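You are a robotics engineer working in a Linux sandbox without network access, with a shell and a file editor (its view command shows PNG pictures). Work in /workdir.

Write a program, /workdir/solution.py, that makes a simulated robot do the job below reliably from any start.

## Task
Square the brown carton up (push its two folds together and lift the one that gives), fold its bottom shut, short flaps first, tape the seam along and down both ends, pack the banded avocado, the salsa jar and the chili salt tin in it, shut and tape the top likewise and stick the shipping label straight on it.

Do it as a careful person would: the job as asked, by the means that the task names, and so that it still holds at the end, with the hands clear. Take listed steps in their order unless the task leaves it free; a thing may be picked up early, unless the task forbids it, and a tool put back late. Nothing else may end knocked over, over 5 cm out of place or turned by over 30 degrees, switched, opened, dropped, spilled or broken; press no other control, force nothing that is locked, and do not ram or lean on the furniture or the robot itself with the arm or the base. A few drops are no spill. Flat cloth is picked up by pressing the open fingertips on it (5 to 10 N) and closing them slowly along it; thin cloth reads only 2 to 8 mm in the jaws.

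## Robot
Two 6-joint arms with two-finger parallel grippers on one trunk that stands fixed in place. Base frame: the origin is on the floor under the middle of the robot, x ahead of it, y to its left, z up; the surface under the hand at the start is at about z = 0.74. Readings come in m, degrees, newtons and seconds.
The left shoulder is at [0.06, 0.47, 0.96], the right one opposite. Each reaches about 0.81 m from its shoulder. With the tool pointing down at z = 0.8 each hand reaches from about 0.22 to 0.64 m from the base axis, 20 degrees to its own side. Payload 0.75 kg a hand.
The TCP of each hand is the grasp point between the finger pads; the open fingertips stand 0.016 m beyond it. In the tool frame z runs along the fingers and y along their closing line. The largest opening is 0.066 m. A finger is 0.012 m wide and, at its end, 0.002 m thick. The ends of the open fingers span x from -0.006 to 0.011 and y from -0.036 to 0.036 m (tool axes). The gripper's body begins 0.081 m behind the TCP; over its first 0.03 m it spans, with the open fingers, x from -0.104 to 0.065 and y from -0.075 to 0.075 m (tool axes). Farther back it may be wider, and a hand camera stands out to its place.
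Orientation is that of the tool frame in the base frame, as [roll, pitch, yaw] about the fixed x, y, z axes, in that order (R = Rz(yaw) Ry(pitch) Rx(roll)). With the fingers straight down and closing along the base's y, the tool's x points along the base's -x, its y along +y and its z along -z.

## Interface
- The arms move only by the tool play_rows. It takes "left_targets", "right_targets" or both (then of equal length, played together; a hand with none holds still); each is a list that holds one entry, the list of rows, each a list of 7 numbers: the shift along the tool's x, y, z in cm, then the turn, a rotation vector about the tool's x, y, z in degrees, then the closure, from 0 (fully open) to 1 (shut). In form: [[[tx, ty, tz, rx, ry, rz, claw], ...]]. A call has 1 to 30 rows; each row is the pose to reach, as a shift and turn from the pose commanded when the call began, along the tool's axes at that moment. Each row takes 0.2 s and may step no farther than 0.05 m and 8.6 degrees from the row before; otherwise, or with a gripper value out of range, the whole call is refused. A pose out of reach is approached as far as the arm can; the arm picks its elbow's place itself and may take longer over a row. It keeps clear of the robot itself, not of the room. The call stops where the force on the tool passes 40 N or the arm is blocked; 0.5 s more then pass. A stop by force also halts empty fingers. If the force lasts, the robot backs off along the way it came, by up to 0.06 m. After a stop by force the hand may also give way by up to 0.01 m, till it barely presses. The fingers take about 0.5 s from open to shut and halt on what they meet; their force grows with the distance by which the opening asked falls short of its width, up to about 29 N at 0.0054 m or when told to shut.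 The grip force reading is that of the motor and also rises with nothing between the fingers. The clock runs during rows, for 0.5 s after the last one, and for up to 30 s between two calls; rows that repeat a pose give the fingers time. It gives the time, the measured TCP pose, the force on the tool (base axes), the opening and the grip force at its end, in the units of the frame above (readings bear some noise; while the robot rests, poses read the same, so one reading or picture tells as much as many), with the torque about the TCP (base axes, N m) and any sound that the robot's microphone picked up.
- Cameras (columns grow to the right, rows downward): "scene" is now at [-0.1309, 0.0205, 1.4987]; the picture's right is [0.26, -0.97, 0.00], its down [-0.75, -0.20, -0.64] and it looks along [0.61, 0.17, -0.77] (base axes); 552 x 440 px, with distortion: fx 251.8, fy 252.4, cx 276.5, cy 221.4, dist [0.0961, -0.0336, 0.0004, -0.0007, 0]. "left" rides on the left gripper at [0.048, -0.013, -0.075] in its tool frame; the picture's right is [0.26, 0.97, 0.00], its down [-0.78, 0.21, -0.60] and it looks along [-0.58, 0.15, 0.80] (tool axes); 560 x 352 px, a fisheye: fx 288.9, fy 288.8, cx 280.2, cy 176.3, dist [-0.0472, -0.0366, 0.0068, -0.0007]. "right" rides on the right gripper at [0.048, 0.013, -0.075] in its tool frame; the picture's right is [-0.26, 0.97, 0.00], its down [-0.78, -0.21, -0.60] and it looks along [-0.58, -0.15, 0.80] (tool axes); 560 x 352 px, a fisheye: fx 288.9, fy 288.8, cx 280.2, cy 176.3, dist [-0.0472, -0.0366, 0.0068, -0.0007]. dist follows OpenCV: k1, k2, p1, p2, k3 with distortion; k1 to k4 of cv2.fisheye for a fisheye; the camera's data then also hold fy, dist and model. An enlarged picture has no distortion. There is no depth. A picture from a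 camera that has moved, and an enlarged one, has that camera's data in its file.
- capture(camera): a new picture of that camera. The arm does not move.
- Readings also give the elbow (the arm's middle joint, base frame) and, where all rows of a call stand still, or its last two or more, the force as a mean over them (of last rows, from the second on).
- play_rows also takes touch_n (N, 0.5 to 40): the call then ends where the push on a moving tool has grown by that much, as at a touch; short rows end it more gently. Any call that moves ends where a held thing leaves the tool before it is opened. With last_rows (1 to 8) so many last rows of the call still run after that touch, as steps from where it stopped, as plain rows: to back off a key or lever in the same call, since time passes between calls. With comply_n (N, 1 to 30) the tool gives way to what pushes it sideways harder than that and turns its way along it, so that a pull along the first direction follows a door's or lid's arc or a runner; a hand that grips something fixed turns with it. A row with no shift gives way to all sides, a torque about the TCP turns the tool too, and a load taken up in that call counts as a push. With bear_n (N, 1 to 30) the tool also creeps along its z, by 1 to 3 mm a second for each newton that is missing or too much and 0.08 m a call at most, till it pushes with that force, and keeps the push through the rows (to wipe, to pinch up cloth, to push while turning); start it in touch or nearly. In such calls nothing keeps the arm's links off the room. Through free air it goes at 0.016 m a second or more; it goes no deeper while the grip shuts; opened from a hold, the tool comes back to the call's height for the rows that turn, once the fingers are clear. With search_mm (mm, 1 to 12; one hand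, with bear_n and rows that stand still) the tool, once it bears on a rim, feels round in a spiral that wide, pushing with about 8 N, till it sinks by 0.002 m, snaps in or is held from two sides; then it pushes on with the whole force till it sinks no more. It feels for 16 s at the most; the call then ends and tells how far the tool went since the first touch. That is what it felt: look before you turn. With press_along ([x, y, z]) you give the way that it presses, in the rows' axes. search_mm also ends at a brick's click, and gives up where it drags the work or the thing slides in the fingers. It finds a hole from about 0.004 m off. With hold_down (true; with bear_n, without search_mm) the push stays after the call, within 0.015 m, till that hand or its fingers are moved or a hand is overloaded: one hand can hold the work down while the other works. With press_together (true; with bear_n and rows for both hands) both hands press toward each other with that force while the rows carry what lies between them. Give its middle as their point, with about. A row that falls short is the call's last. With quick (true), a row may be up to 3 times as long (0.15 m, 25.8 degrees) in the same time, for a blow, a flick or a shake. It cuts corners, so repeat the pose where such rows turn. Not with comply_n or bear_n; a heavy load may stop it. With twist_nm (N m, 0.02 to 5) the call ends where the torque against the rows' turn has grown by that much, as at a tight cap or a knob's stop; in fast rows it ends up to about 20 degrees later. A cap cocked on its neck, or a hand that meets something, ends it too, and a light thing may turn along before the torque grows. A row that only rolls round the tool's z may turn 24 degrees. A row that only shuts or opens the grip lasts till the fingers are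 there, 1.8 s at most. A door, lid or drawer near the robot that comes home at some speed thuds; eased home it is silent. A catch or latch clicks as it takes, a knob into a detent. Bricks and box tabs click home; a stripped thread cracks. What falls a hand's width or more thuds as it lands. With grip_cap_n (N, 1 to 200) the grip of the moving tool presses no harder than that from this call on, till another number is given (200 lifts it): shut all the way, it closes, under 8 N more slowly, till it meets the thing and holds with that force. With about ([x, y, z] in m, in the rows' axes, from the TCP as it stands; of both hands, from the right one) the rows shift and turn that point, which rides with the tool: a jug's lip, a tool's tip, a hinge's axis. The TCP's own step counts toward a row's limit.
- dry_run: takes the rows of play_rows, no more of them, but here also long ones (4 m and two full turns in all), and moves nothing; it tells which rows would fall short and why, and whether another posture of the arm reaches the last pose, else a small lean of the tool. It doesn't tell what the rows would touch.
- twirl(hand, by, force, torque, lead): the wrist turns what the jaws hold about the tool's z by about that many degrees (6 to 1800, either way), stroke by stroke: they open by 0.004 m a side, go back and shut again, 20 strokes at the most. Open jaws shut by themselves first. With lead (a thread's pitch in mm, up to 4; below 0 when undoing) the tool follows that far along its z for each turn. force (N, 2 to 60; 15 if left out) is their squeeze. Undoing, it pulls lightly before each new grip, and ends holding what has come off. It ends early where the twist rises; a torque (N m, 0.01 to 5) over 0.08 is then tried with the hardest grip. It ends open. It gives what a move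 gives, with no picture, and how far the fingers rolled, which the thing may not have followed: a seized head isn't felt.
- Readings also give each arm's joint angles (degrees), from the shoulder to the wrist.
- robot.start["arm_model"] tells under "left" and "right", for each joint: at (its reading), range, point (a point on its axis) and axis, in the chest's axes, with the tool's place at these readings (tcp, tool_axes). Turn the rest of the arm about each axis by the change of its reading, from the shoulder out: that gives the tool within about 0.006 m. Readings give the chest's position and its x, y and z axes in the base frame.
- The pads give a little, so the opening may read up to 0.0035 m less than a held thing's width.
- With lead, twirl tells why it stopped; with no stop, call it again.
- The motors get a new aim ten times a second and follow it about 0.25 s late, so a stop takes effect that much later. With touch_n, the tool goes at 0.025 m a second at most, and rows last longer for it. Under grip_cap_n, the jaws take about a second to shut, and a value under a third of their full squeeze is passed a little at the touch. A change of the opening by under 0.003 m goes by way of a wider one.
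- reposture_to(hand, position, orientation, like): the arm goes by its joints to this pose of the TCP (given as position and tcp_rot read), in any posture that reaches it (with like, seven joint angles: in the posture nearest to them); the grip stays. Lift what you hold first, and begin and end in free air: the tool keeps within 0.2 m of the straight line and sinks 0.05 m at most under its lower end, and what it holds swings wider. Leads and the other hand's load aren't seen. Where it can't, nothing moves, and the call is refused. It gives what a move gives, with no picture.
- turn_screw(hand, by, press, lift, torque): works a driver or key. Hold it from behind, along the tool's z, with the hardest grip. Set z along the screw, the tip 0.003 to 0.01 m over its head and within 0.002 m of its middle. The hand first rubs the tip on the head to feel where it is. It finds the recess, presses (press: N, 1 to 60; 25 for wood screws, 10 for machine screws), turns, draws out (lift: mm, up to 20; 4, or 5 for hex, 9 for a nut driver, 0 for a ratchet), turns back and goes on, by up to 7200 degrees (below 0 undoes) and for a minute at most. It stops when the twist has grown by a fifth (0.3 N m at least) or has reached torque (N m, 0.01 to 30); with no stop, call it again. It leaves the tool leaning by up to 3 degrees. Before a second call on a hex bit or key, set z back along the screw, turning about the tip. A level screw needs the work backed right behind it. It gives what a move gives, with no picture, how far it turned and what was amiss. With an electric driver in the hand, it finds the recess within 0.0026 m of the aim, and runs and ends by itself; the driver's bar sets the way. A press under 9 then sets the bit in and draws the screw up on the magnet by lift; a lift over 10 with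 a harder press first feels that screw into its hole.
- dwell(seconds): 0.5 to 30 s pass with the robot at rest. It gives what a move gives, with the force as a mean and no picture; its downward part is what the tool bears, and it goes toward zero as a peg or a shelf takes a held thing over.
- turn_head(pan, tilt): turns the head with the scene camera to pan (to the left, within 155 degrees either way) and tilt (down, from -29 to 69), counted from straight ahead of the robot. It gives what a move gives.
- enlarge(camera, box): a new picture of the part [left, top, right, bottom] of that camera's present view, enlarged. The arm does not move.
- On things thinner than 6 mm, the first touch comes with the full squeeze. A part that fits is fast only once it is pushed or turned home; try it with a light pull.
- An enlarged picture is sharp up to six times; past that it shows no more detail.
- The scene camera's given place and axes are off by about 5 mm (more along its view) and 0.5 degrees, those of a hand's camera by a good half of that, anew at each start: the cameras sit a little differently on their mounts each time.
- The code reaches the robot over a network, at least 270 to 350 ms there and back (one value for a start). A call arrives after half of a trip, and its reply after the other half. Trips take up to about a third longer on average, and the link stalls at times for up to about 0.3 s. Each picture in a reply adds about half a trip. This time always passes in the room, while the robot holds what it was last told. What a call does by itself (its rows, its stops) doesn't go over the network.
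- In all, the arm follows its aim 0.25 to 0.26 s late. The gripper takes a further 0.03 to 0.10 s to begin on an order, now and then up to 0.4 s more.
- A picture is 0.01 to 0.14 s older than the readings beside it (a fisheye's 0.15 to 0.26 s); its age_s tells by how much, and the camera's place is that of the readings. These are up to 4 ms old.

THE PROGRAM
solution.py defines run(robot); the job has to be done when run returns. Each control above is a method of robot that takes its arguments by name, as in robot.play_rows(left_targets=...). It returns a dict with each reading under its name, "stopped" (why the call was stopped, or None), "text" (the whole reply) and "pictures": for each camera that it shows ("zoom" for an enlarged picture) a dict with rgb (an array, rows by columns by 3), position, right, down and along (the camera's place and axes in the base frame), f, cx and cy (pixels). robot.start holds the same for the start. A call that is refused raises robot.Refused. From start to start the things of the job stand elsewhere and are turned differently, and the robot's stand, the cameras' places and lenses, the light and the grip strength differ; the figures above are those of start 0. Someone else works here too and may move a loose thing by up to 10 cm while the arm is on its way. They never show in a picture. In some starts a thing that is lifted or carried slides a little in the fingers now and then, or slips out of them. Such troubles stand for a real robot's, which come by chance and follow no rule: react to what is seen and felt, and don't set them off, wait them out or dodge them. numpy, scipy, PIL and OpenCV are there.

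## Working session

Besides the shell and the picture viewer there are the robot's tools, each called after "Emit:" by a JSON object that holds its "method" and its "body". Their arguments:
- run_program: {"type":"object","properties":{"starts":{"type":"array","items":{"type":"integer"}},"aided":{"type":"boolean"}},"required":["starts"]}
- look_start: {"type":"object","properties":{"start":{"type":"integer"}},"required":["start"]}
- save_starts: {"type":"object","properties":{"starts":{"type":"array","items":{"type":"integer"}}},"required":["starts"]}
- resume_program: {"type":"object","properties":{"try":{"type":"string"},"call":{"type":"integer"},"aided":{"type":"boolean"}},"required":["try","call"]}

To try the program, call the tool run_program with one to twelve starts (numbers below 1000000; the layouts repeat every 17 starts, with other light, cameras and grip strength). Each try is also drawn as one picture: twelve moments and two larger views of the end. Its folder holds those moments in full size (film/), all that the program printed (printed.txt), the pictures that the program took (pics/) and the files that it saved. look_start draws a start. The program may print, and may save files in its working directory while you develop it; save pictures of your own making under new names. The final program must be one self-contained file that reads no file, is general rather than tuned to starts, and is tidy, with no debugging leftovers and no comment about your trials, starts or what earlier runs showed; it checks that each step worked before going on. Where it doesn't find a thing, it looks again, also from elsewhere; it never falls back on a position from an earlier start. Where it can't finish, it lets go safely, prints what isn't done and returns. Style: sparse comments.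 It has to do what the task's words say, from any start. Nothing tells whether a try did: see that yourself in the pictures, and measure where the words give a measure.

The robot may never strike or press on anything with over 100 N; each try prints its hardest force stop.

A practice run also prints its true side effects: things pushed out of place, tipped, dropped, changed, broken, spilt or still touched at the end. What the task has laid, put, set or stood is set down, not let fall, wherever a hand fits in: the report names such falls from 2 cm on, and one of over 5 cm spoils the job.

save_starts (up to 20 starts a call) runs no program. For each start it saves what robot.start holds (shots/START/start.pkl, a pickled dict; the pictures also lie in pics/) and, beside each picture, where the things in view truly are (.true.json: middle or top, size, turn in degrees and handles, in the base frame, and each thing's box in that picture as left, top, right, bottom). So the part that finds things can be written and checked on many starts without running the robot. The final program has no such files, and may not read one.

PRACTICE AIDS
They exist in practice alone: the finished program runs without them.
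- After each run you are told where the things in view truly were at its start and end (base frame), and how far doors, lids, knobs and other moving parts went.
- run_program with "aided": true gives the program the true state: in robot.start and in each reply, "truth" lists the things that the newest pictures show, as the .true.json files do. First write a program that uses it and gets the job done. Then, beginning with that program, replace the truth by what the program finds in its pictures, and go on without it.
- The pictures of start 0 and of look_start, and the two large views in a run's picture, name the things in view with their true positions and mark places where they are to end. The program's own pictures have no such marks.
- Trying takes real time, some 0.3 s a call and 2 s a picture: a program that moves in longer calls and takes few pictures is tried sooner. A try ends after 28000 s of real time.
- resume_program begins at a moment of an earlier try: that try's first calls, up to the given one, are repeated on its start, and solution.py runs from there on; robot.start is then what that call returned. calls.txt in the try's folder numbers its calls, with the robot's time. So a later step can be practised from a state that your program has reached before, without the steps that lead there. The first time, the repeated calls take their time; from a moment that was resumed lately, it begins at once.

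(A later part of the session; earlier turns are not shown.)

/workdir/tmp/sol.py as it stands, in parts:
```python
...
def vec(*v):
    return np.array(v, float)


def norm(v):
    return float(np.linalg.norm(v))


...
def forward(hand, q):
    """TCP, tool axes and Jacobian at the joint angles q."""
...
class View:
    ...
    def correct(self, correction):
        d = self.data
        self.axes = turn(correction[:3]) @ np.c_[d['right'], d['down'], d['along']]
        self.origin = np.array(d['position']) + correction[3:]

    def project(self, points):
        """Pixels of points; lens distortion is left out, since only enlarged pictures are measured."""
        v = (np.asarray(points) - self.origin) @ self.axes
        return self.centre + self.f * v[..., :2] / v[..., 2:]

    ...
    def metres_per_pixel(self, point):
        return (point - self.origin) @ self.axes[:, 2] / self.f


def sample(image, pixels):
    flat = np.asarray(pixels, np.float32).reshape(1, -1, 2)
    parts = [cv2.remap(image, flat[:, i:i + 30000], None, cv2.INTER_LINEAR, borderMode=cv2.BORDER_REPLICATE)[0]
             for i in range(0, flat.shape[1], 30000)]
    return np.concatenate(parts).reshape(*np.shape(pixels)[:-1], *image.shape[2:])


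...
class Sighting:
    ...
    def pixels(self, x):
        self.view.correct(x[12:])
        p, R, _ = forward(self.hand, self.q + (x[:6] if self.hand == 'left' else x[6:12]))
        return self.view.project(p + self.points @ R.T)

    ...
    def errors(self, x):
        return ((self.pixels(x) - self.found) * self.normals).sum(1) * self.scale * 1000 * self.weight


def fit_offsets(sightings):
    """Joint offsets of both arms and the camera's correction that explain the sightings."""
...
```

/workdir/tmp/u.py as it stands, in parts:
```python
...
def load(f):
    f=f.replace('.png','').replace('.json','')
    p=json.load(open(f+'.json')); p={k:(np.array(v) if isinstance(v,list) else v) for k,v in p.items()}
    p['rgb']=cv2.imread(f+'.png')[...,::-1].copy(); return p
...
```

View /workdir/tmp/m.png

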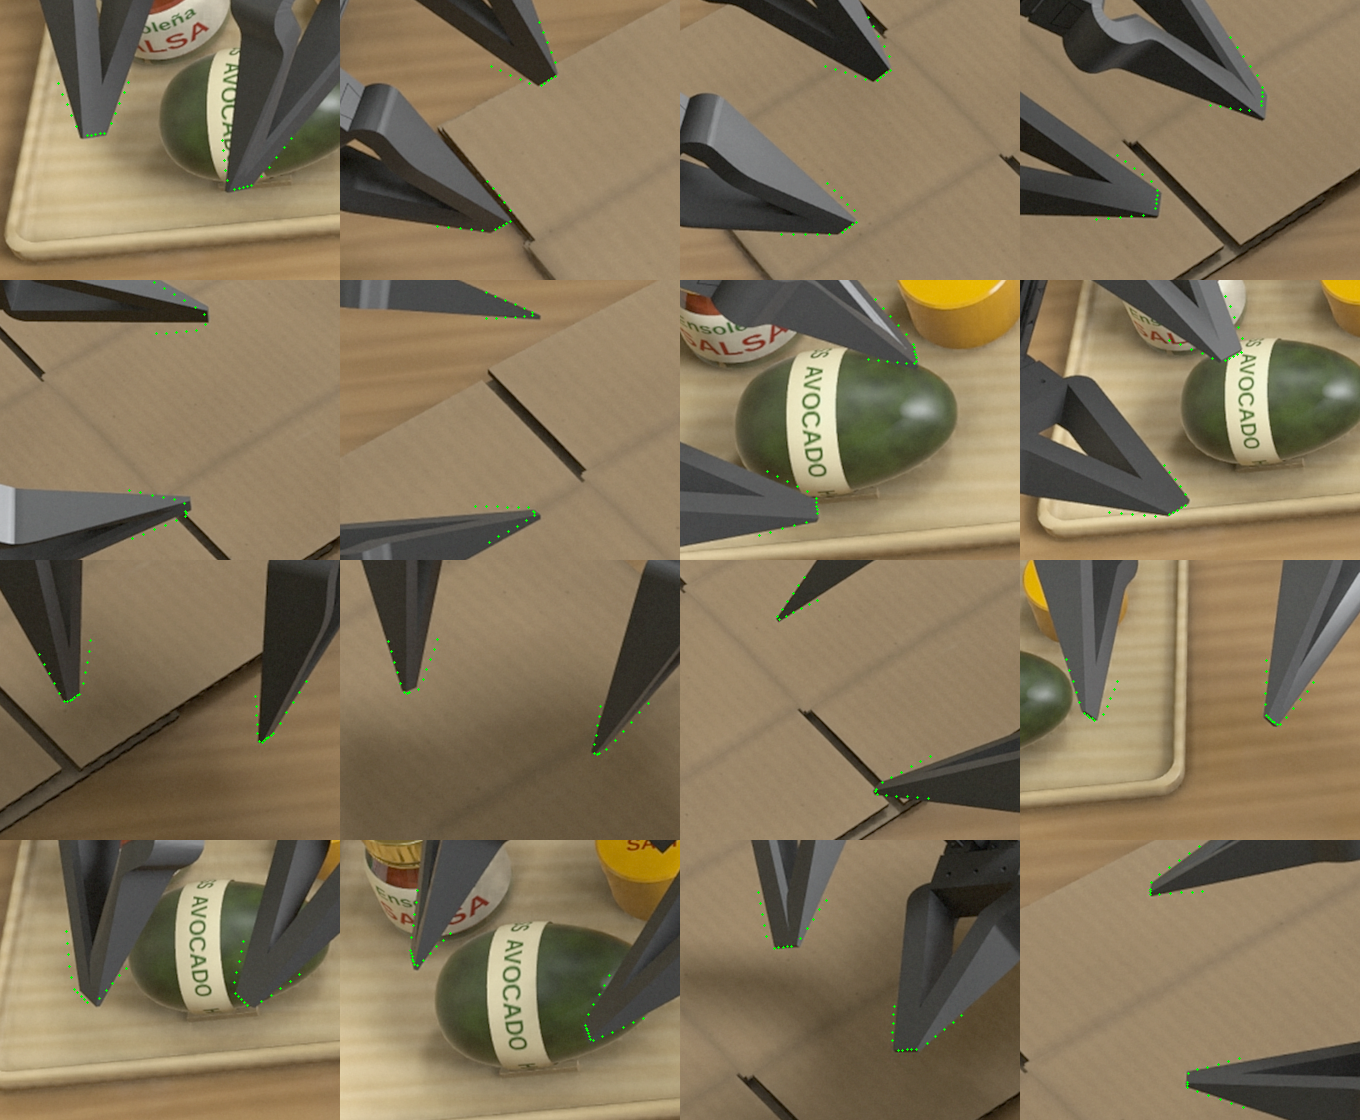

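```bash
cd /workdir; ls; wc -l src/* dev/*; cat mk.sh
```

```text
__pycache__
dev
last.sh
mk.sh
pics
runs
shots
solution.py
src
start0
tmp
  239 src/a_core.py
   59 src/b_camera.py
  102 src/c_calib.py
   41 src/dev.py
  208 dev/lib0.py
   13 dev/p1.py
   23 dev/p2.py
   18 dev/p3.py
   12 dev/t.py
  715 total
#!/bin/bash
cd /workdir; cat src/[a-z]_*.py src/dev.py "$@" > solution.py; cat src/[a-z]_*.py src/dev.py > tmp/sol.py; python3 -m py_compile solution.py
```

```bash
cd /workdir; cat src/a_core.py src/b_camera.py
```

```text
import cv2
import numpy as np
from scipy.optimize import least_squares
from scipy.spatial.transform import Rotation

X, Y, Z = np.eye(3)
HANDS = ('left', 'right')
TABLE = 0.74
TIP = 0.016
JAWS = 0.066


class Failed(Exception):
    pass


# ---------------------------------------------------------------- geometry

def vec(*v):
    return np.array(v, float)


def norm(v):
    return float(np.linalg.norm(v))


def unit(v):
    return np.asarray(v, float) / norm(v)


def turn(rotvec):
    return Rotation.from_rotvec(rotvec, degrees=True).as_matrix()


def rotvec(R):
    return Rotation.from_matrix(R).as_rotvec(degrees=True)


def rz(angle):
    return turn(Z * angle)


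def cos(angle):
    return np.cos(np.radians(angle))


def sin(angle):
    return np.sin(np.radians(angle))


def heading(v):
    return float(np.degrees(np.arctan2(v[1], v[0])))


def wrap(angle, period=360):
    return (angle + period / 2) % period - period / 2


def tool(azimuth, tilt, roll=0):
    """Fingers lean by tilt from straight down toward azimuth; at roll 0 they close level."""
    return rz(azimuth) @ turn(-Y * tilt) @ np.diag([-1., 1, -1]) @ rz(roll)


def at_tip(point, R, gap=None):
    return np.asarray(point, float) - R[:, 2] * TIP, R, gap


# ---------------------------------------------------------------- arms

SHOULDER = {'left': vec(0.06, 0.47, 0.96), 'right': vec(0.06, -0.47, 0.96)}
SENSE = {'left': vec(-1, 1, 1, -1, 1, -1), 'right': np.ones(6)}
LOW, HIGH = vec(-175, -104, 2, -175, -105, -175), vec(175, 70, 178, 175, 126, 175)
STIFFNESS = vec(75, 260, 260, 55, 110, 20)
UPPER_ARM, FOREARM, HAND = vec(0.05955, 0, 0.3), 0.3, 0.1996
FLANGE = turn(Y * 90)


def forward(hand, q):
    """TCP, tool axes and Jacobian at the joint angles q."""
    q = q * SENSE[hand]
    waist = rz(q[0])
    fore = waist @ turn(Y * (q[1] + q[2] - 90))
    rolled = fore @ turn(X * q[3])
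    bent = rolled @ turn(Y * q[4])
    base = SHOULDER[hand]
    elbow = base + waist @ turn(Y * q[1]) @ UPPER_ARM
    wrist = elbow + fore[:, 0] * FOREARM
    p = wrist + bent[:, 0] * HAND
    axes = np.array([Z, waist[:, 1], waist[:, 1], fore[:, 0], rolled[:, 1], bent[:, 0]])
    arms = p - np.array([base, base, elbow, wrist, wrist, wrist])
    return p, bent @ turn(X * q[5]) @ FLANGE, np.c_[np.cross(axes, arms), axes].T * SENSE[hand]


def inverse(hand, p, R, near=None):
    """Joint angles for a pose (the wrist posture nearest to near), or None beyond reach."""
    d = p - R[:, 2] * HAND - SHOULDER[hand]
    upper, span = norm(UPPER_ARM), norm(d)
    if not 0.05 < span < upper + FOREARM:
        return None
    crank = np.degrees(np.arctan2(UPPER_ARM[0], UPPER_ARM[2]))
    inner = np.degrees(np.arccos((upper ** 2 + FOREARM ** 2 - span ** 2) / (2 * upper * FOREARM)))
    lift = np.degrees(np.arctan2(np.hypot(d[0], d[1]), d[2])
                      - np.arccos((upper ** 2 + span ** 2 - FOREARM ** 2) / (2 * upper * span)))
    arm = [heading(d), lift - crank, 180 - inner + crank]
    M = (rz(arm[0]) @ turn(Y * (arm[1] + arm[2] - 90))).T @ R @ FLANGE.T
    a, b, c = np.degrees([np.arctan2(M[1, 0], -M[2, 0]), np.arccos(np.clip(M[0, 0], -1, 1)),
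                          np.arctan2(M[0, 1], M[0, 2])])
    ways = [vec(*arm, a, b, c) * SENSE[hand], vec(*arm, wrap(a + 180), -b, wrap(c + 180)) * SENSE[hand]]
    return ways[0] if near is None else min(ways, key=lambda q: np.abs(q - near).sum())


def in_range(q, margin=0):
    return q is not None and (q > LOW + margin).all() and (q < HIGH - margin).all()


class Rig:
    """The two arms in true coordinates: readings and commands pass through the joint offsets."""

    def __init__(self, robot):
        self.robot, self.reply = robot, robot.start
        self.offset = {h: np.zeros(6) for h in HANDS}
        self.command = {h: self.reading(h) for h in HANDS}
        self.goal = {h: self.pose(h) for h in HANDS}
        self.jaws = {h: self.gap(h) for h in HANDS}

    def call(self, name, **args):
        reply = getattr(self.robot, name)(**args)
        if 'left_position' in reply:
            self.reply = reply
        return reply

    def reading(self, hand):
        R = Rotation.from_euler('xyz', self.reply[hand + '_tcp_rot'], degrees=True).as_matrix()
        return np.array(self.reply[hand + '_position']), R

    def joints(self, hand):
        coarse = np.delete(np.array(self.reply[hand + '_joint angles'], float), 2)
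        p, R, J = forward(hand, coarse)
        seen_p, seen_R = self.reading(hand)
        error = np.r_[seen_p - p, np.radians(rotvec(seen_R @ R.T)) * 0.05]
        J = J * vec(1, 1, 1, 0.05, 0.05, 0.05)[:, None]
        return coarse + np.degrees(np.linalg.solve(J.T @ J + 1e-2 * np.eye(6), J.T @ error))

    def pose(self, hand):
        return forward(hand, self.joints(hand) + self.offset[hand])[:2]

    def place(self, hand):
        return self.pose(hand)[0]

    def tip(self, hand):
        p, R = self.pose(hand)
        return p + R[:, 2] * TIP

    def force(self, hand):
        return np.array(self.reply[hand + '_contact_force'])

    def gap(self, hand):
        return self.reply[hand + '_finger_gap']

    def reposture(self, hand, p, R, like=None):
        q = inverse(hand, p, R, like)
        if q is None:
            raise Failed(f'the {hand} hand cannot reach {np.round(p, 2)}')
        q = q - self.offset[hand]
        told_p, told_R, _ = forward(hand, q)
        angles = Rotation.from_matrix(told_R).as_euler('xyz', degrees=True)
        self.call('reposture_to', hand=hand, position=told_p.tolist(), orientation=angles.tolist(),
                  like=np.insert(q, 2, 0).tolist())
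        self.command[hand], self.goal[hand] = (told_p, told_R), (np.array(p, float), R)

    def play(self, rows, **options):
        """Plays rows of (TCP, axes, jaw gap) per hand; tells whether all of them ran."""
        for first in range(0, len(next(iter(rows.values()))), 30):
            args, told = {}, {}
            for h in rows:
                p0, R0 = self.command[h]
                q, targets = self.joints(h) + self.offset[h], []
                for p, R, gap in rows[h][first:first + 30]:
                    q = inverse(h, p, R, q)
                    if q is None:
                        raise Failed(f'the {h} hand cannot reach {np.round(p, 2)}')
                    told[h] = forward(h, q - self.offset[h])[:2]
                    targets.append([*(R0.T @ (told[h][0] - p0) * 100).tolist(),
                                    *rotvec(R0.T @ told[h][1]).tolist(), float(np.clip(1 - gap / JAWS, 0, 1))])
                args[h + '_targets'] = [targets]
            reply = self.call('play_rows', **args, **options)
            for h in rows:
                p, R, self.jaws[h] = rows[h][first:first + 30][-1]
                self.command[h], self.goal[h] = told[h], (p, R)
            if reply['stopped'] or 'out of reach' in reply['text']:
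                for h in rows:
                    self.command[h], self.goal[h] = self.reading(h), self.pose(h)
                return False
        return True

    def move(self, step=0.03, swing=7, rows=1, **args):
        """Straight moves through a hand's waypoints (TCP, axes, gap); None keeps a part as it is."""
        ways = {h: args.pop(h) for h in HANDS if h in args}
        ways = {h: w if isinstance(w, list) else [w] for h, w in ways.items()}
        now = {h: (*self.goal[h], self.jaws[h]) for h in ways}
        path = {h: [] for h in ways}
        for k in range(max(map(len, ways.values()))):
            then, n = {}, rows
            for h, way in ways.items():
                given = (*(way[k] if k < len(way) else ()), None, None, None)
                then[h] = [old if new is None else new for old, new in zip(now[h], given)]
                n = max(n, np.ceil(norm(then[h][0] - now[h][0]) / step),
                        np.ceil(norm(rotvec(now[h][1].T @ then[h][1])) / swing))
            for h in ways:
                (p0, R0, g0), (p1, R1, g1) = now[h], then[h]
                for t in np.arange(1, n + 1) / n:
                    path[h].append((p0 + t * (p1 - p0), R0 @ turn(t * rotvec(R0.T @ R1)), g0 + t * (g1 - g0)))
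            now = then
        return self.play(path, **args)

    def shift(self, hand, by, **options):
        return self.move(**{hand: (self.goal[hand][0] + by,)}, **options)

    def settle(self, tolerance=0.0012, tries=4, **wanted):
        """Trims the commands until the hands stand at the wanted poses despite friction and load."""
        for _ in range(tries):
            trims = {}
            for h, (p, R, *_) in wanted.items():
                here, axes = self.pose(h)
                if norm(p - here) > tolerance or norm(rotvec(R @ axes.T)) > 2:
                    trims[h] = (self.goal[h][0] + 0.9 * (p - here), turn(0.7 * rotvec(R @ axes.T)) @ self.goal[h][1])
            if not trims or not self.move(**trims):
                break

    def bear(self, hand, force, way=-Z, rows=8, **options):
        """Presses along way with that force, then reads the command back from the motors' load."""
        self.move(**{hand: ()}, rows=rows, bear_n=force, press_along=(self.command[hand][1].T @ way).tolist(), **options)
        q = self.joints(hand)
        wrench = np.r_[self.reply.get(hand + '_mean force', self.force(hand)), self.reply[hand + '_torque']]
        told = forward(hand, q - np.degrees(forward(hand, q)[2].T @ wrench / STIFFNESS))[0]
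        crept = way * ((told - self.command[hand][0]) @ way)
        self.command[hand] = (self.command[hand][0] + crept, self.command[hand][1])
        self.goal[hand] = (self.goal[hand][0] + crept, self.goal[hand][1])


# ---------------------------------------------------------------- pictures

class View:
    def __init__(self, picture, correction=np.zeros(6)):
        self.data, self.rgb = picture, picture['rgb'].astype(np.float32)
        self.f, self.centre = picture['f'], vec(picture['cx'], picture['cy'])
        self.size = vec(*picture['rgb'].shape[1::-1])
        self.correct(correction)

    def correct(self, correction):
        d = self.data
        self.axes = turn(correction[:3]) @ np.c_[d['right'], d['down'], d['along']]
        self.origin = np.array(d['position']) + correction[3:]

    def project(self, points):
        """Pixels of points; lens distortion is left out, since only enlarged pictures are measured."""
        v = (np.asarray(points) - self.origin) @ self.axes
        return self.centre + self.f * v[..., :2] / v[..., 2:]

    def ray(self, pixels):
        xy = (np.asarray(pixels, float) - self.centre) / self.f
        return np.concatenate([xy, np.ones_like(xy[..., :1])], -1) @ self.axes.T

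    def lift(self, pixels, height):
        d = self.ray(pixels)
        return self.origin + d * (height - self.origin[2]) / d[..., 2:]

    def metres_per_pixel(self, point):
        return (point - self.origin) @ self.axes[:, 2] / self.f


def sample(image, pixels):
    flat = np.asarray(pixels, np.float32).reshape(1, -1, 2)
    parts = [cv2.remap(image, flat[:, i:i + 30000], None, cv2.INTER_LINEAR, borderMode=cv2.BORDER_REPLICATE)[0]
             for i in range(0, flat.shape[1], 30000)]
    return np.concatenate(parts).reshape(*np.shape(pixels)[:-1], *image.shape[2:])


class Eye:
    """The head camera, with the error of its mount taken out."""

    def __init__(self, rig):
        self.rig, self.correction = rig, np.zeros(6)
        rig.call('turn_head', pan=-10, tilt=48)
        self.whole = rig.call('capture', camera='scene')['pictures']['scene']

    def look(self, point, radius):
        w = self.whole
        v = (point - w['position']) @ np.c_[w['right'], w['down'], w['along']]
        xy = v[:2] / v[2]
        r2 = xy @ xy
        middle = vec(w['cx'], w['cy']) + w['f'] * xy * (1 + w['dist'][0] * r2 + w['dist'][1] * r2 ** 2)
        size = vec(*w['rgb'].shape[1::-1])
        half = np.minimum(size / size[1] * radius * w['f'] / v[2], size / 2)
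        middle = np.clip(middle, half, size - half)
        box = [int(round(c)) for c in (*(middle - half), *(middle + half))]
        return View(self.rig.call('enlarge', camera='scene', box=box)['pictures']['zoom'], self.correction)
```

```bash
cd /workdir; cat src/c_calib.py src/dev.py dev/t.py tmp/c2.py
```

```text
# ---------------------------------------------------------------- calibration

PARK = {'left': (vec(0.25, 0.45, 1.02), tool(0, 0)), 'right': (vec(0.24, -0.70, 1.02), tool(-30, 0))}
SHOW_POSES = {
    'left': [(0.26, 0.14, 0.92, 160, 45, -160), (0.38, -0.08, 0.90, -110, 50, 0), (0.23, -0.12, 1.05, -110, 60, 0),
             (0.25, -0.21, 0.98, -110, 70, -90), (0.23, -0.17, 1.07, -110, 100, -160),
             (0.39, -0.15, 0.92, -90, 85, -130), (0.29, 0.14, 0.89, -90, 50, -110), (0.24, 0.14, 0.96, -130, 80, -120)],
    'right': [(0.29, -0.28, 0.87, 160, 35, 30), (0.39, -0.29, 0.88, 140, 35, 10), (0.22, -0.20, 1.03, 80, 55, -40),
              (0.22, 0.04, 1.01, 160, 80, 10), (0.26, 0.14, 0.95, 130, 55, 100), (0.31, 0.14, 0.90, 120, 60, 120),
              (0.32, -0.25, 0.94, 140, 75, 130), (0.39, -0.26, 0.93, 70, 75, 120)]}
FINGER = vec(-0.0055, 0.0055, 0.0015, 0.016, -0.012, 0.013, 0.010)


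def finger_ends(gap):
    """Corners of the last 20 mm of both fingers in tool axes, the four at the tip first."""
    x0, x1, thin, end, x2, x3, thick = FINGER
    corners = [(x, gap / 2 + y, end) for x in (x0, x1) for y in (0, thin)]
    corners += [(x, gap / 2 + y, -0.004) for x in (x2, x3) for y in (0, thick)]
    return np.array([corners]) * vec([1, 1, 1], [1, -1, 1])[:, None]


def finger_outline(view, p, R, gap):
    """Points of the fingers' outline in tool axes, with their outward normals in the picture."""
    points, normals = [], []
    for corners in finger_ends(gap):
        uv = view.project(p + corners @ R.T)
        hull = cv2.convexHull(uv.astype(np.float32), returnPoints=False)[:, 0]
        for a, b in zip(hull, np.roll(hull, -1)):
            length = norm(uv[b] - uv[a])
            if min(a, b) < 4 and length > 4:
                n = vec(uv[b, 1] - uv[a, 1], uv[a, 0] - uv[b, 0]) / length
                for t in np.linspace(0.15, 0.85, 5 if length > 15 else 2):
                    points.append(corners[a] + t * (corners[b] - corners[a]))
                    normals.append(n * np.sign(n @ (uv[a] - uv.mean(0))))
    return np.array(points), np.array(normals)


class Sighting:
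    """One picture of a hand's open fingers."""

    def __init__(self, hand, q, gap, view):
        self.hand, self.q, self.gap, self.view = hand, q, gap, view
        warm = np.log(view.rgb[..., 0] - 0.5 * view.rgb[..., 2] + 30)
        self.image = cv2.GaussianBlur(warm, (0, 0), 1.2)
        self.points = self.normals = self.found = None

    def pixels(self, x):
        self.view.correct(x[12:])
        p, R, _ = forward(self.hand, self.q + (x[:6] if self.hand == 'left' else x[6:12]))
        return self.view.project(p + self.points @ R.T)

    def search(self, x, reach, each):
        """Finds the outline within reach (m) of where x puts it, as a whole or point by point."""
        self.view.correct(x[12:])
        p, R, _ = forward(self.hand, self.q + (x[:6] if self.hand == 'left' else x[6:12]))
        self.points, self.normals = finger_outline(self.view, p, R, self.gap)
        self.scale = self.view.metres_per_pixel(p)
        uv, n, span = self.pixels(x), self.normals, reach / self.scale
        if each:
            tried = uv + np.arange(-span, span, 0.25)[:, None, None] * n
            rise = sample(self.image, tried + 1.5 * n) - sample(self.image, tried - 1.5 * n)
            self.found, self.weight = tried[rise.argmax(0), np.arange(len(uv))], rise.max(0) > 0.2
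        else:
            grid = np.arange(-span, span, 2)
            tried = uv + np.stack(np.meshgrid(grid, grid), -1).reshape(-1, 1, 2)
            rise = np.clip(sample(self.image, tried + 5 * n) - sample(self.image, tried - 5 * n), -0.6, 0.6)
            self.found, self.weight = tried[rise.mean(1).argmax()], np.full(len(uv), 0.3)

    def errors(self, x):
        return ((self.pixels(x) - self.found) * self.normals).sum(1) * self.scale * 1000 * self.weight


def fit_offsets(sightings):
    """Joint offsets of both arms and the camera's correction that explain the sightings."""
    spread = np.r_[[1, 1, 1, 2.5, 2.5, 2.5] * 2, [0.4] * 3, [0.004] * 3]
    x = np.zeros(18)
    for reach, each in ((0.04, False), (0.012, False), (0.003, True), (0.0015, True)):
        for s in sightings:
            s.search(x, reach, each)
        x = least_squares(lambda x: np.concatenate([s.errors(x) for s in sightings] + [0.7 * x / spread]),
                          x, x_scale=spread, loss='soft_l1', f_scale=0.5, ftol=1e-4).x
    agree = np.concatenate([(np.abs(s.errors(x)) < 1) & s.weight for s in sightings])
    return x, agree.mean()


def calibrate(rig, eye):
    sightings = []
    for hand in HANDS:
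        for *p, azimuth, tilt, roll in SHOW_POSES[hand]:
            try:
                rig.reposture(hand, vec(*p), tool(azimuth, tilt, roll))
            except rig.robot.Refused:
                continue
            sightings.append(Sighting(hand, rig.joints(hand), rig.gap(hand), eye.look(rig.tip(hand), 0.075)))
        rig.reposture(hand, *PARK[hand])
    x, agreement = fit_offsets(sightings)
    if agreement < 0.5:
        raise Failed('the fingers were not seen well enough to guide the arms')
    rig.offset, eye.correction = {'left': x[:6], 'right': x[6:12]}, x[12:]
    rig.goal = {h: rig.pose(h) for h in HANDS}


# ================= development only
import pickle, os, copy
np.set_printoptions(precision=4,suppress=True,linewidth=170)
LOG=open('log.txt','w') if os.environ.get('OFFLINE') is None else None
def fm(v,n=0,k=1): return '('+','.join('%.*f'%(n,x*k) for x in v)+')'
def mm(v): return fm(v,0,1000)
def log(*a): print(*a,file=LOG,flush=True)
TRUTH={}; SNAP=[]; MEM={}; NCALL=[0]
_call=Rig.call
def call(self,name,**args):
    r=_call(self,name,**args); NCALL[0]+=1
    if 'truth' in r: TRUTH.clear(); TRUTH.update({t['name']:t for t in r['truth']})
    if r.get('stopped'): log('  STOP',NCALL[0],r['stopped'][:90])
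    if 'out of reach' in r['text']: log('  REACH',NCALL[0],[l[:170] for l in r['text'].split('\n') if 'out of reach' in l])
    if 'left_position' in r: pickle.dump((name,args,{k:v for k,v in r.items() if k not in('pictures','text')}),open('hist.pkl','ab'))
    return r
Rig.call=call
def mark(name,rig,eye,*more):
    "state for resuming after the call just made"
    st={k:v for k,v in rig.__dict__.items() if k!='robot'}; st['reply']={k:v for k,v in rig.reply.items() if k!='pictures'}
    pickle.dump((st,eye.correction,eye.whole,[{k:v for k,v in m.__dict__.items() if k not in('rig','eye')} for m in more],NCALL[0],dict(TRUTH)),open('mark_%s.pkl'%name,'wb'))
    log('MARK',name,'call',NCALL[0],'t',rig.reply['time_s'])
def resume(robot,run,name):
    st,corr,whole,more,n,T=pickle.load(open('/workdir/runs/%s/mark_%s.pkl'%(run,name),'rb'))
    rig=Rig(robot) if 'left_position' in robot.start else Rig.__new__(Rig)
    rig.robot=robot; rig.__dict__.update(st); eye=Eye.__new__(Eye); eye.rig=rig; eye.correction=corr; eye.whole=whole; NCALL[0]=n; TRUTH.update(T)
    return rig,eye,more
def tr(n): return TRUTH.get(n)
def angles():
    s=''
    for n,t in TRUTH.items():
        if n=='brown carton': s='C%s y%.0f t%.0f'%(mm(t['centre']),t['yaw'],t['tilt'])+s
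        elif n.endswith('wall'):
            if 'w=' not in s: s+=' w=%.0f'%(180-t['now'] if 'back' in n else t['now'])
        elif n.endswith('flap') and abs(t['now'])>1.5: s+=' %s%s=%.0f'%(n.split()[2][0].replace('b','k'),n.split()[3][0],t['now'])
    return s
def brief(rig,tag='',hands=HANDS):
    log(tag,*[h[0]+mm(rig.tip(h))+'F'+fm(rig.force(h)) for h in hands],angles())
def away(rig):
    rig.call('turn_head',pan=-100,tilt=-25); rig.call('capture',camera='scene')
def run(robot):
    rig=Rig(robot)
    for h in HANDS: rig.reposture(h,*PARK[h])
    eye=Eye(rig); T=dict(TRUTH)
    V=[eye.look(vec(*p),w).data for p,w in(((0.40,-0.2,0.74),0.22),((0.42,0.15,0.76),0.2),((0.43,-0.5,0.76),0.2),((0.42,-0.12,0.76),0.45))]
    global fit_offsets
    f=fit_offsets
    def ff(S):
        pickle.dump(([(s.hand,s.q,s.gap,s.view.data) for s in S],T,V,eye.whole),open('D.pkl','wb')); x,a=f(S); log(x,a); return x,1
    fit_offsets=ff
    calibrate(rig,eye); mark('cal',rig,eye)
    away(rig)
import os,sys; os.environ['OFFLINE']='1'; sys.path.insert(0,'tmp')
from sol import *
import time
D,T,V,W=pickle.load(open(sys.argv[1]+'/D.pkl','rb')); S=[Sighting(h,q,g,View(p)) for h,q,g,p in D]
t=time.time(); x,a=fit_offsets(S); print(x,a,time.time()-t); ims=[]
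for s in S:
    im=(255*(s.view.rgb[...,::-1]/255)**.7).astype(np.uint8).copy(); uv=s.pixels(x)
    for p,q,w in zip(uv,s.found,s.weight):
        cv2.circle(im,tuple(map(int,p.round())),1,(0,255,0),-1)
    c=uv.mean(0).astype(int); c=np.clip(c,(170,140),s.view.size-(170,140)).astype(int); ims.append(im[c[1]-140:c[1]+140,c[0]-170:c[0]+170])
while len(ims)%4: ims.append(ims[0]*0)
cv2.imwrite('tmp/m.png',np.vstack([np.hstack(ims[i:i+4]) for i in range(0,len(ims),4)]))
```

```bash
cd /workdir; python3 tmp/c2.py runs/023_start4; python3 - <<'E'
import pickle
D,T,V,W=pickle.load(open('runs/023_start4/D.pkl','rb'))
print([ (d[0],d[3]['rgb'].shape,round(d[3]['f'])) for d in D])
for k,v in T.items(): print(k,v)
print({k:v for k,v in W.items() if k!='rgb'})
E
```

```text
[ 0.5381 -0.0837 -0.1985 -1.4796  2.1996  1.2873  1.8335 -0.0533 -0.1882 -4.9922  1.9154 -1.0392  0.6481 -0.3569  0.679  -0.013  -0.0102 -0.0035] 0.5945378151260504 1.5091662406921387
[('left', (443, 552, 3), 2008), ('left', (443, 552, 3), 2340), ('left', (443, 552, 3), 1790), ('left', (443, 552, 3), 1996), ('left', (443, 552, 3), 1754), ('left', (443, 552, 3), 2340), ('left', (443, 552, 3), 2171), ('left', (443, 552, 3), 1862), ('right', (443, 552, 3), 2327), ('right', (443, 552, 3), 2502), ('right', (443, 552, 3), 1787), ('right', (443, 552, 3), 1735), ('right', (443, 552, 3), 1966), ('right', (443, 552, 3), 2167), ('right', (443, 552, 3), 2201), ('right', (443, 552, 3), 2401)]
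brown carton {'name': 'brown carton', 'centre': [0.421, -0.201, 0.742], 'size': [0.2, 0.101, 0.004], 'yaw': -65.0, 'tilt': 0, 'foot_top_z': [0.74, 0.743]}
banded avocado {'name': 'banded avocado', 'centre': [0.355, 0.155, 0.772], 'size': [0.083, 0.054, 0.054], 'yaw': -94.0, 'tilt': 0, 'foot_top_z': [0.745, 0.799]}
brown carton inside {'name': 'brown carton inside', 'top': [0.38, -0.22, 0.813], 'size': [0.188, 0.128], 'yaw': -65.0}
salsa jar {'name': 'salsa jar', 'centre': [0.429, 0.202, 0.778], 'size': [0.052, 0.052, 0.066], 'yaw': -94.0, 'tilt': 0, 'foot_top_z': [0.745, 0.811]}
chili salt tin {'name': 'chili salt tin', 'centre': [0.423, 0.112, 0.761], 'size': [0.048, 0.048, 0.032], 'yaw': -94.0, 'tilt': 0, 'foot_top_z': [0.745, 0.777]}
shipping label {'name': 'shipping label', 'centre': [0.551, 0.036, 0.815], 'size': [0.076, 0.114, 0.0], 'yaw': -82.0, 'tilt': 0, 'foot_top_z': [0.814, 0.816]}
red tape gun {'name': 'red tape gun', 'centre': [0.436, -0.556, 0.769], 'size': [0.307, 0.125, 0.058], 'yaw': 8.0, 'tilt': 0, 'foot_top_z': [0.74, 0.798], 'handles': [[0.346, -0.586, 0.769]]}
linen caddy {'name': 'linen caddy', 'centre': [0.537, 0.52, 0.764], 'size': [0.326, 0.31, 0.048], 'yaw': -90.0, 'tilt': 0, 'foot_top_z': [0.74, 0.787]}
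caddy knob {'name': 'caddy knob', 'centre': [0.395, 0.737, 0.761], 'size': [0.023, 0.023, 0.027], 'yaw': -90.0, 'tilt': 0, 'foot_top_z': [0.747, 0.774]}
goods tray {'name': 'goods tray', 'centre': [0.392, 0.16, 0.746], 'size': [0.2, 0.16, 0.013], 'yaw': -94.0, 'tilt': 0, 'foot_top_z': [0.74, 0.753]}
{'position': array([-0.1271, -0.0141,  1.5021]), 'right': array([-0.1742, -0.9847,  0.    ]), 'down': array([-0.7325,  0.1296, -0.6684]), 'along': array([ 0.6581, -0.1165, -0.7438]), 'f': 232.8, 'cx': 276.5, 'cy': 221.4, 'fy': 233.3, 'dist': array([ 0.0961, -0.0336,  0.0004, -0.0007,  0.    ]), 'model': 'radial', 'age_s': 0.02}
```

View /workdir/tmp/m.png

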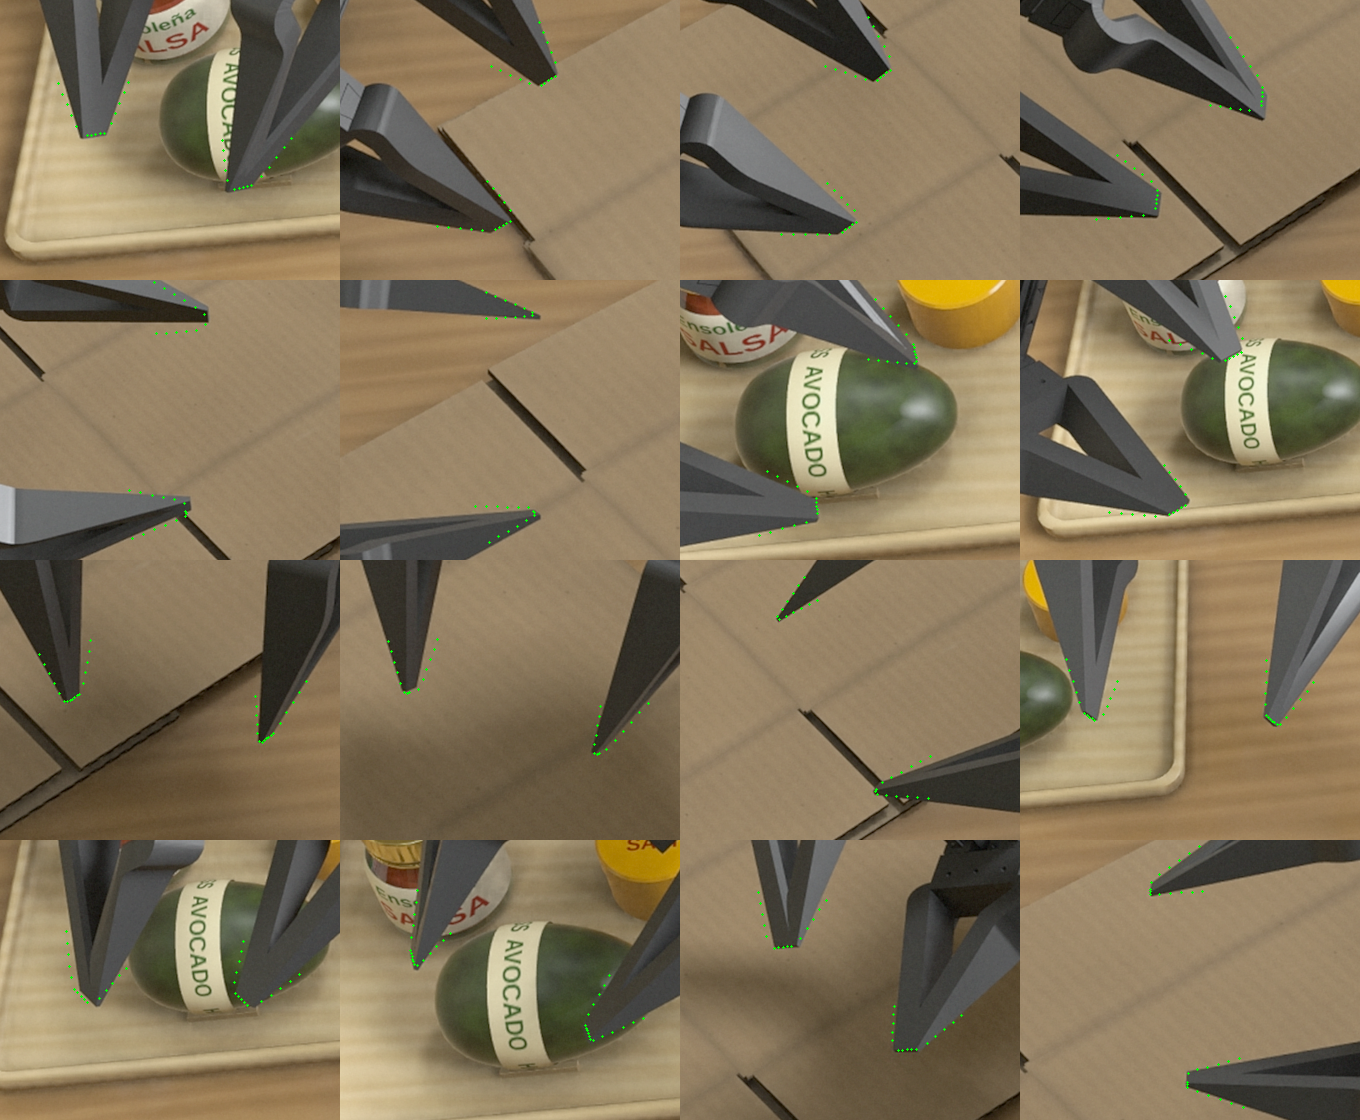

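```bash
cd /workdir; cat > tmp/c3.py <<'E'
import os,sys; os.environ['OFFLINE']='1'; sys.path.insert(0,'tmp')
import sol
from sol import *
P=vec(-0.0045,0.0045,0,0.0015,0.016,-0.008,0.012,0,0.009)
ZB=-0.012
def ends(gap,P):
    x0,x1,y0,y1,end,x2,x3,y2,y3=P
    c=[(x,gap/2+y,end) for x in (x0,x1) for y in (y0,y1)]+[(x,gap/2+y,ZB) for x in (x2,x3) for y in (y2,y3)]
    return np.array([c])*vec([1,1,1],[1,-1,1])[:,None]
class S2(Sighting):
    def prep(s,x,P):
        s.view.correct(x[12:]); p,R,_=forward(s.hand,s.q+(x[:6] if s.hand=='left' else x[6:12]))
        W=[];N=[]
        for f,corners in enumerate(ends(s.gap,P)):
            uv=s.view.project(p+corners@R.T); hull=cv2.convexHull(uv.astype(np.float32),returnPoints=False)[:,0]
            for a,b in zip(hull,np.roll(hull,-1)):
                L=norm(uv[b]-uv[a])
                if min(a,b)<4 and L>4:
                    n=vec(uv[b,1]-uv[a,1],uv[a,0]-uv[b,0])/L
                    for t in np.linspace(.15,.85,6 if L>25 else 3):
                        w=np.zeros(16); w[f*8+a]=1-t; w[f*8+b]=t; W.append(w); N.append(n*np.sign(n@(uv[a]-uv.mean(0))))
        s.W=np.array(W); s.normals=np.array(N); s.scale=s.view.metres_per_pixel(p); s.setp(P)
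    def setp(s,P): s.points=s.W@ends(s.gap,P).reshape(16,3)
    def find(s,x,reach):
        uv,n,span=s.pixels(x),s.normals,reach/s.scale
        tried=uv+np.arange(-span,span,.25)[:,None,None]*n
        rise=sample(s.image,tried+1.5*n)-sample(s.image,tried-1.5*n)
        s.found,s.weight=tried[rise.argmax(0),np.arange(len(uv))],rise.max(0)>.2
SS=[];XS=[]
for r in sys.argv[1:]:
    D,T,V,W=pickle.load(open(r+'/D.pkl','rb')); S=[S2(h,q,g,View(p)) for h,q,g,p in D]
    x,a=fit_offsets(S); SS.append(S); XS.append(x)
spread=np.r_[[1,1,1,2.5,2.5,2.5]*2,[.4]*3,[.004]*3]
z=np.r_[P,np.concatenate(XS)]
def res(z):
    out=[(z[:9]-P)/0.005]
    for i,S in enumerate(SS):
        x=z[9+18*i:27+18*i]
        for s in S: s.setp(z[:9]); out.append(s.errors(x))
        out.append(.7*x/spread)
    return np.concatenate(out)
for reach in (.004,.003,.002,.0015,.001):
    for i,S in enumerate(SS):
        for s in S: s.prep(z[9+18*i:27+18*i],z[:9]); s.find(z[9+18*i:27+18*i],reach)
    z=least_squares(res,z,x_scale=np.r_[[.001]*9,np.tile(spread,len(SS))],loss='soft_l1',f_scale=.5,ftol=1e-4).x
    print(z[:9]*1000, np.median(np.abs(res(z))))
for i,S in enumerate(SS):
    x=z[9+18*i:27+18*i]; print(x.round(4)); print([round(float(np.sqrt((s.errors(x)[s.weight]**2).mean())),2) for s in S])
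S=SS[0]; x=z[9:27]; ims=[]
for s in S:
    im=(255*(s.view.rgb[...,::-1]/255)**.7).astype(np.uint8).copy(); uv=s.pixels(x)
    for p in uv: cv2.circle(im,tuple(map(int,p.round())),1,(0,255,0),-1)
    c=uv.mean(0).astype(int); c=np.clip(c,(170,140),s.view.size-(170,140)).astype(int); ims.append(im[c[1]-140:c[1]+140,c[0]-170:c[0]+170])
while len(ims)%4: ims.append(ims[0]*0)
cv2.imwrite('tmp/m.png',np.vstack([np.hstack(ims[i:i+4]) for i in range(0,len(ims),4)]))
E
python3 tmp/c3.py runs/023_start4 runs/023_start11
```

```text
[ -1.1009   9.3773   0.0549   1.3936  16.2366 -10.4072  14.6761   2.6734  13.4862] 0.31527022393259135
[ -0.4244   9.8784   0.1372   1.1378  16.4726 -11.0456  15.0593   2.8461  14.0593] 0.2636709662622265
[ -0.4117   9.9568   0.1487   1.1228  16.4921 -10.9932  15.0591   2.8527  14.1053] 0.2654156950286005
[ -0.3557   9.9808   0.1554   1.1386  16.4838 -10.9654  15.0794   2.8421  14.097 ] 0.26098043752808897
[ -0.3902   9.9741   0.1591   1.1501  16.4686 -10.9316  15.0157   2.805   14.0889] 0.23987825594850407
[ 0.7635 -0.0204  0.0607 -1.1162  1.314  -0.1629  1.8326 -0.0501  0.4466 -3.9044  1.4614 -2.7462  0.5725 -0.2998  0.7264 -0.0144 -0.0097 -0.0047]
[0.44, 0.49, 0.25, 0.2, 0.21, 0.41, 0.18, 0.22, 0.23, 0.38, 0.86, 0.33, 0.68, 0.49, 0.62, 0.29]
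[ 1.6098  0.3763 -0.2044 -3.1034 -1.1265  3.3013  1.5664  0.1447  0.1406 -4.2253  0.9097  1.6328  0.4218 -0.4502  0.0675 -0.0044 -0.0122 -0.0055]
[0.39, 0.62, 0.19, 0.23, 0.62, 0.64, 0.52, 0.66, 0.22, 0.67, 0.59, 0.35, 0.75, 0.33, 0.18, 0.21]
```

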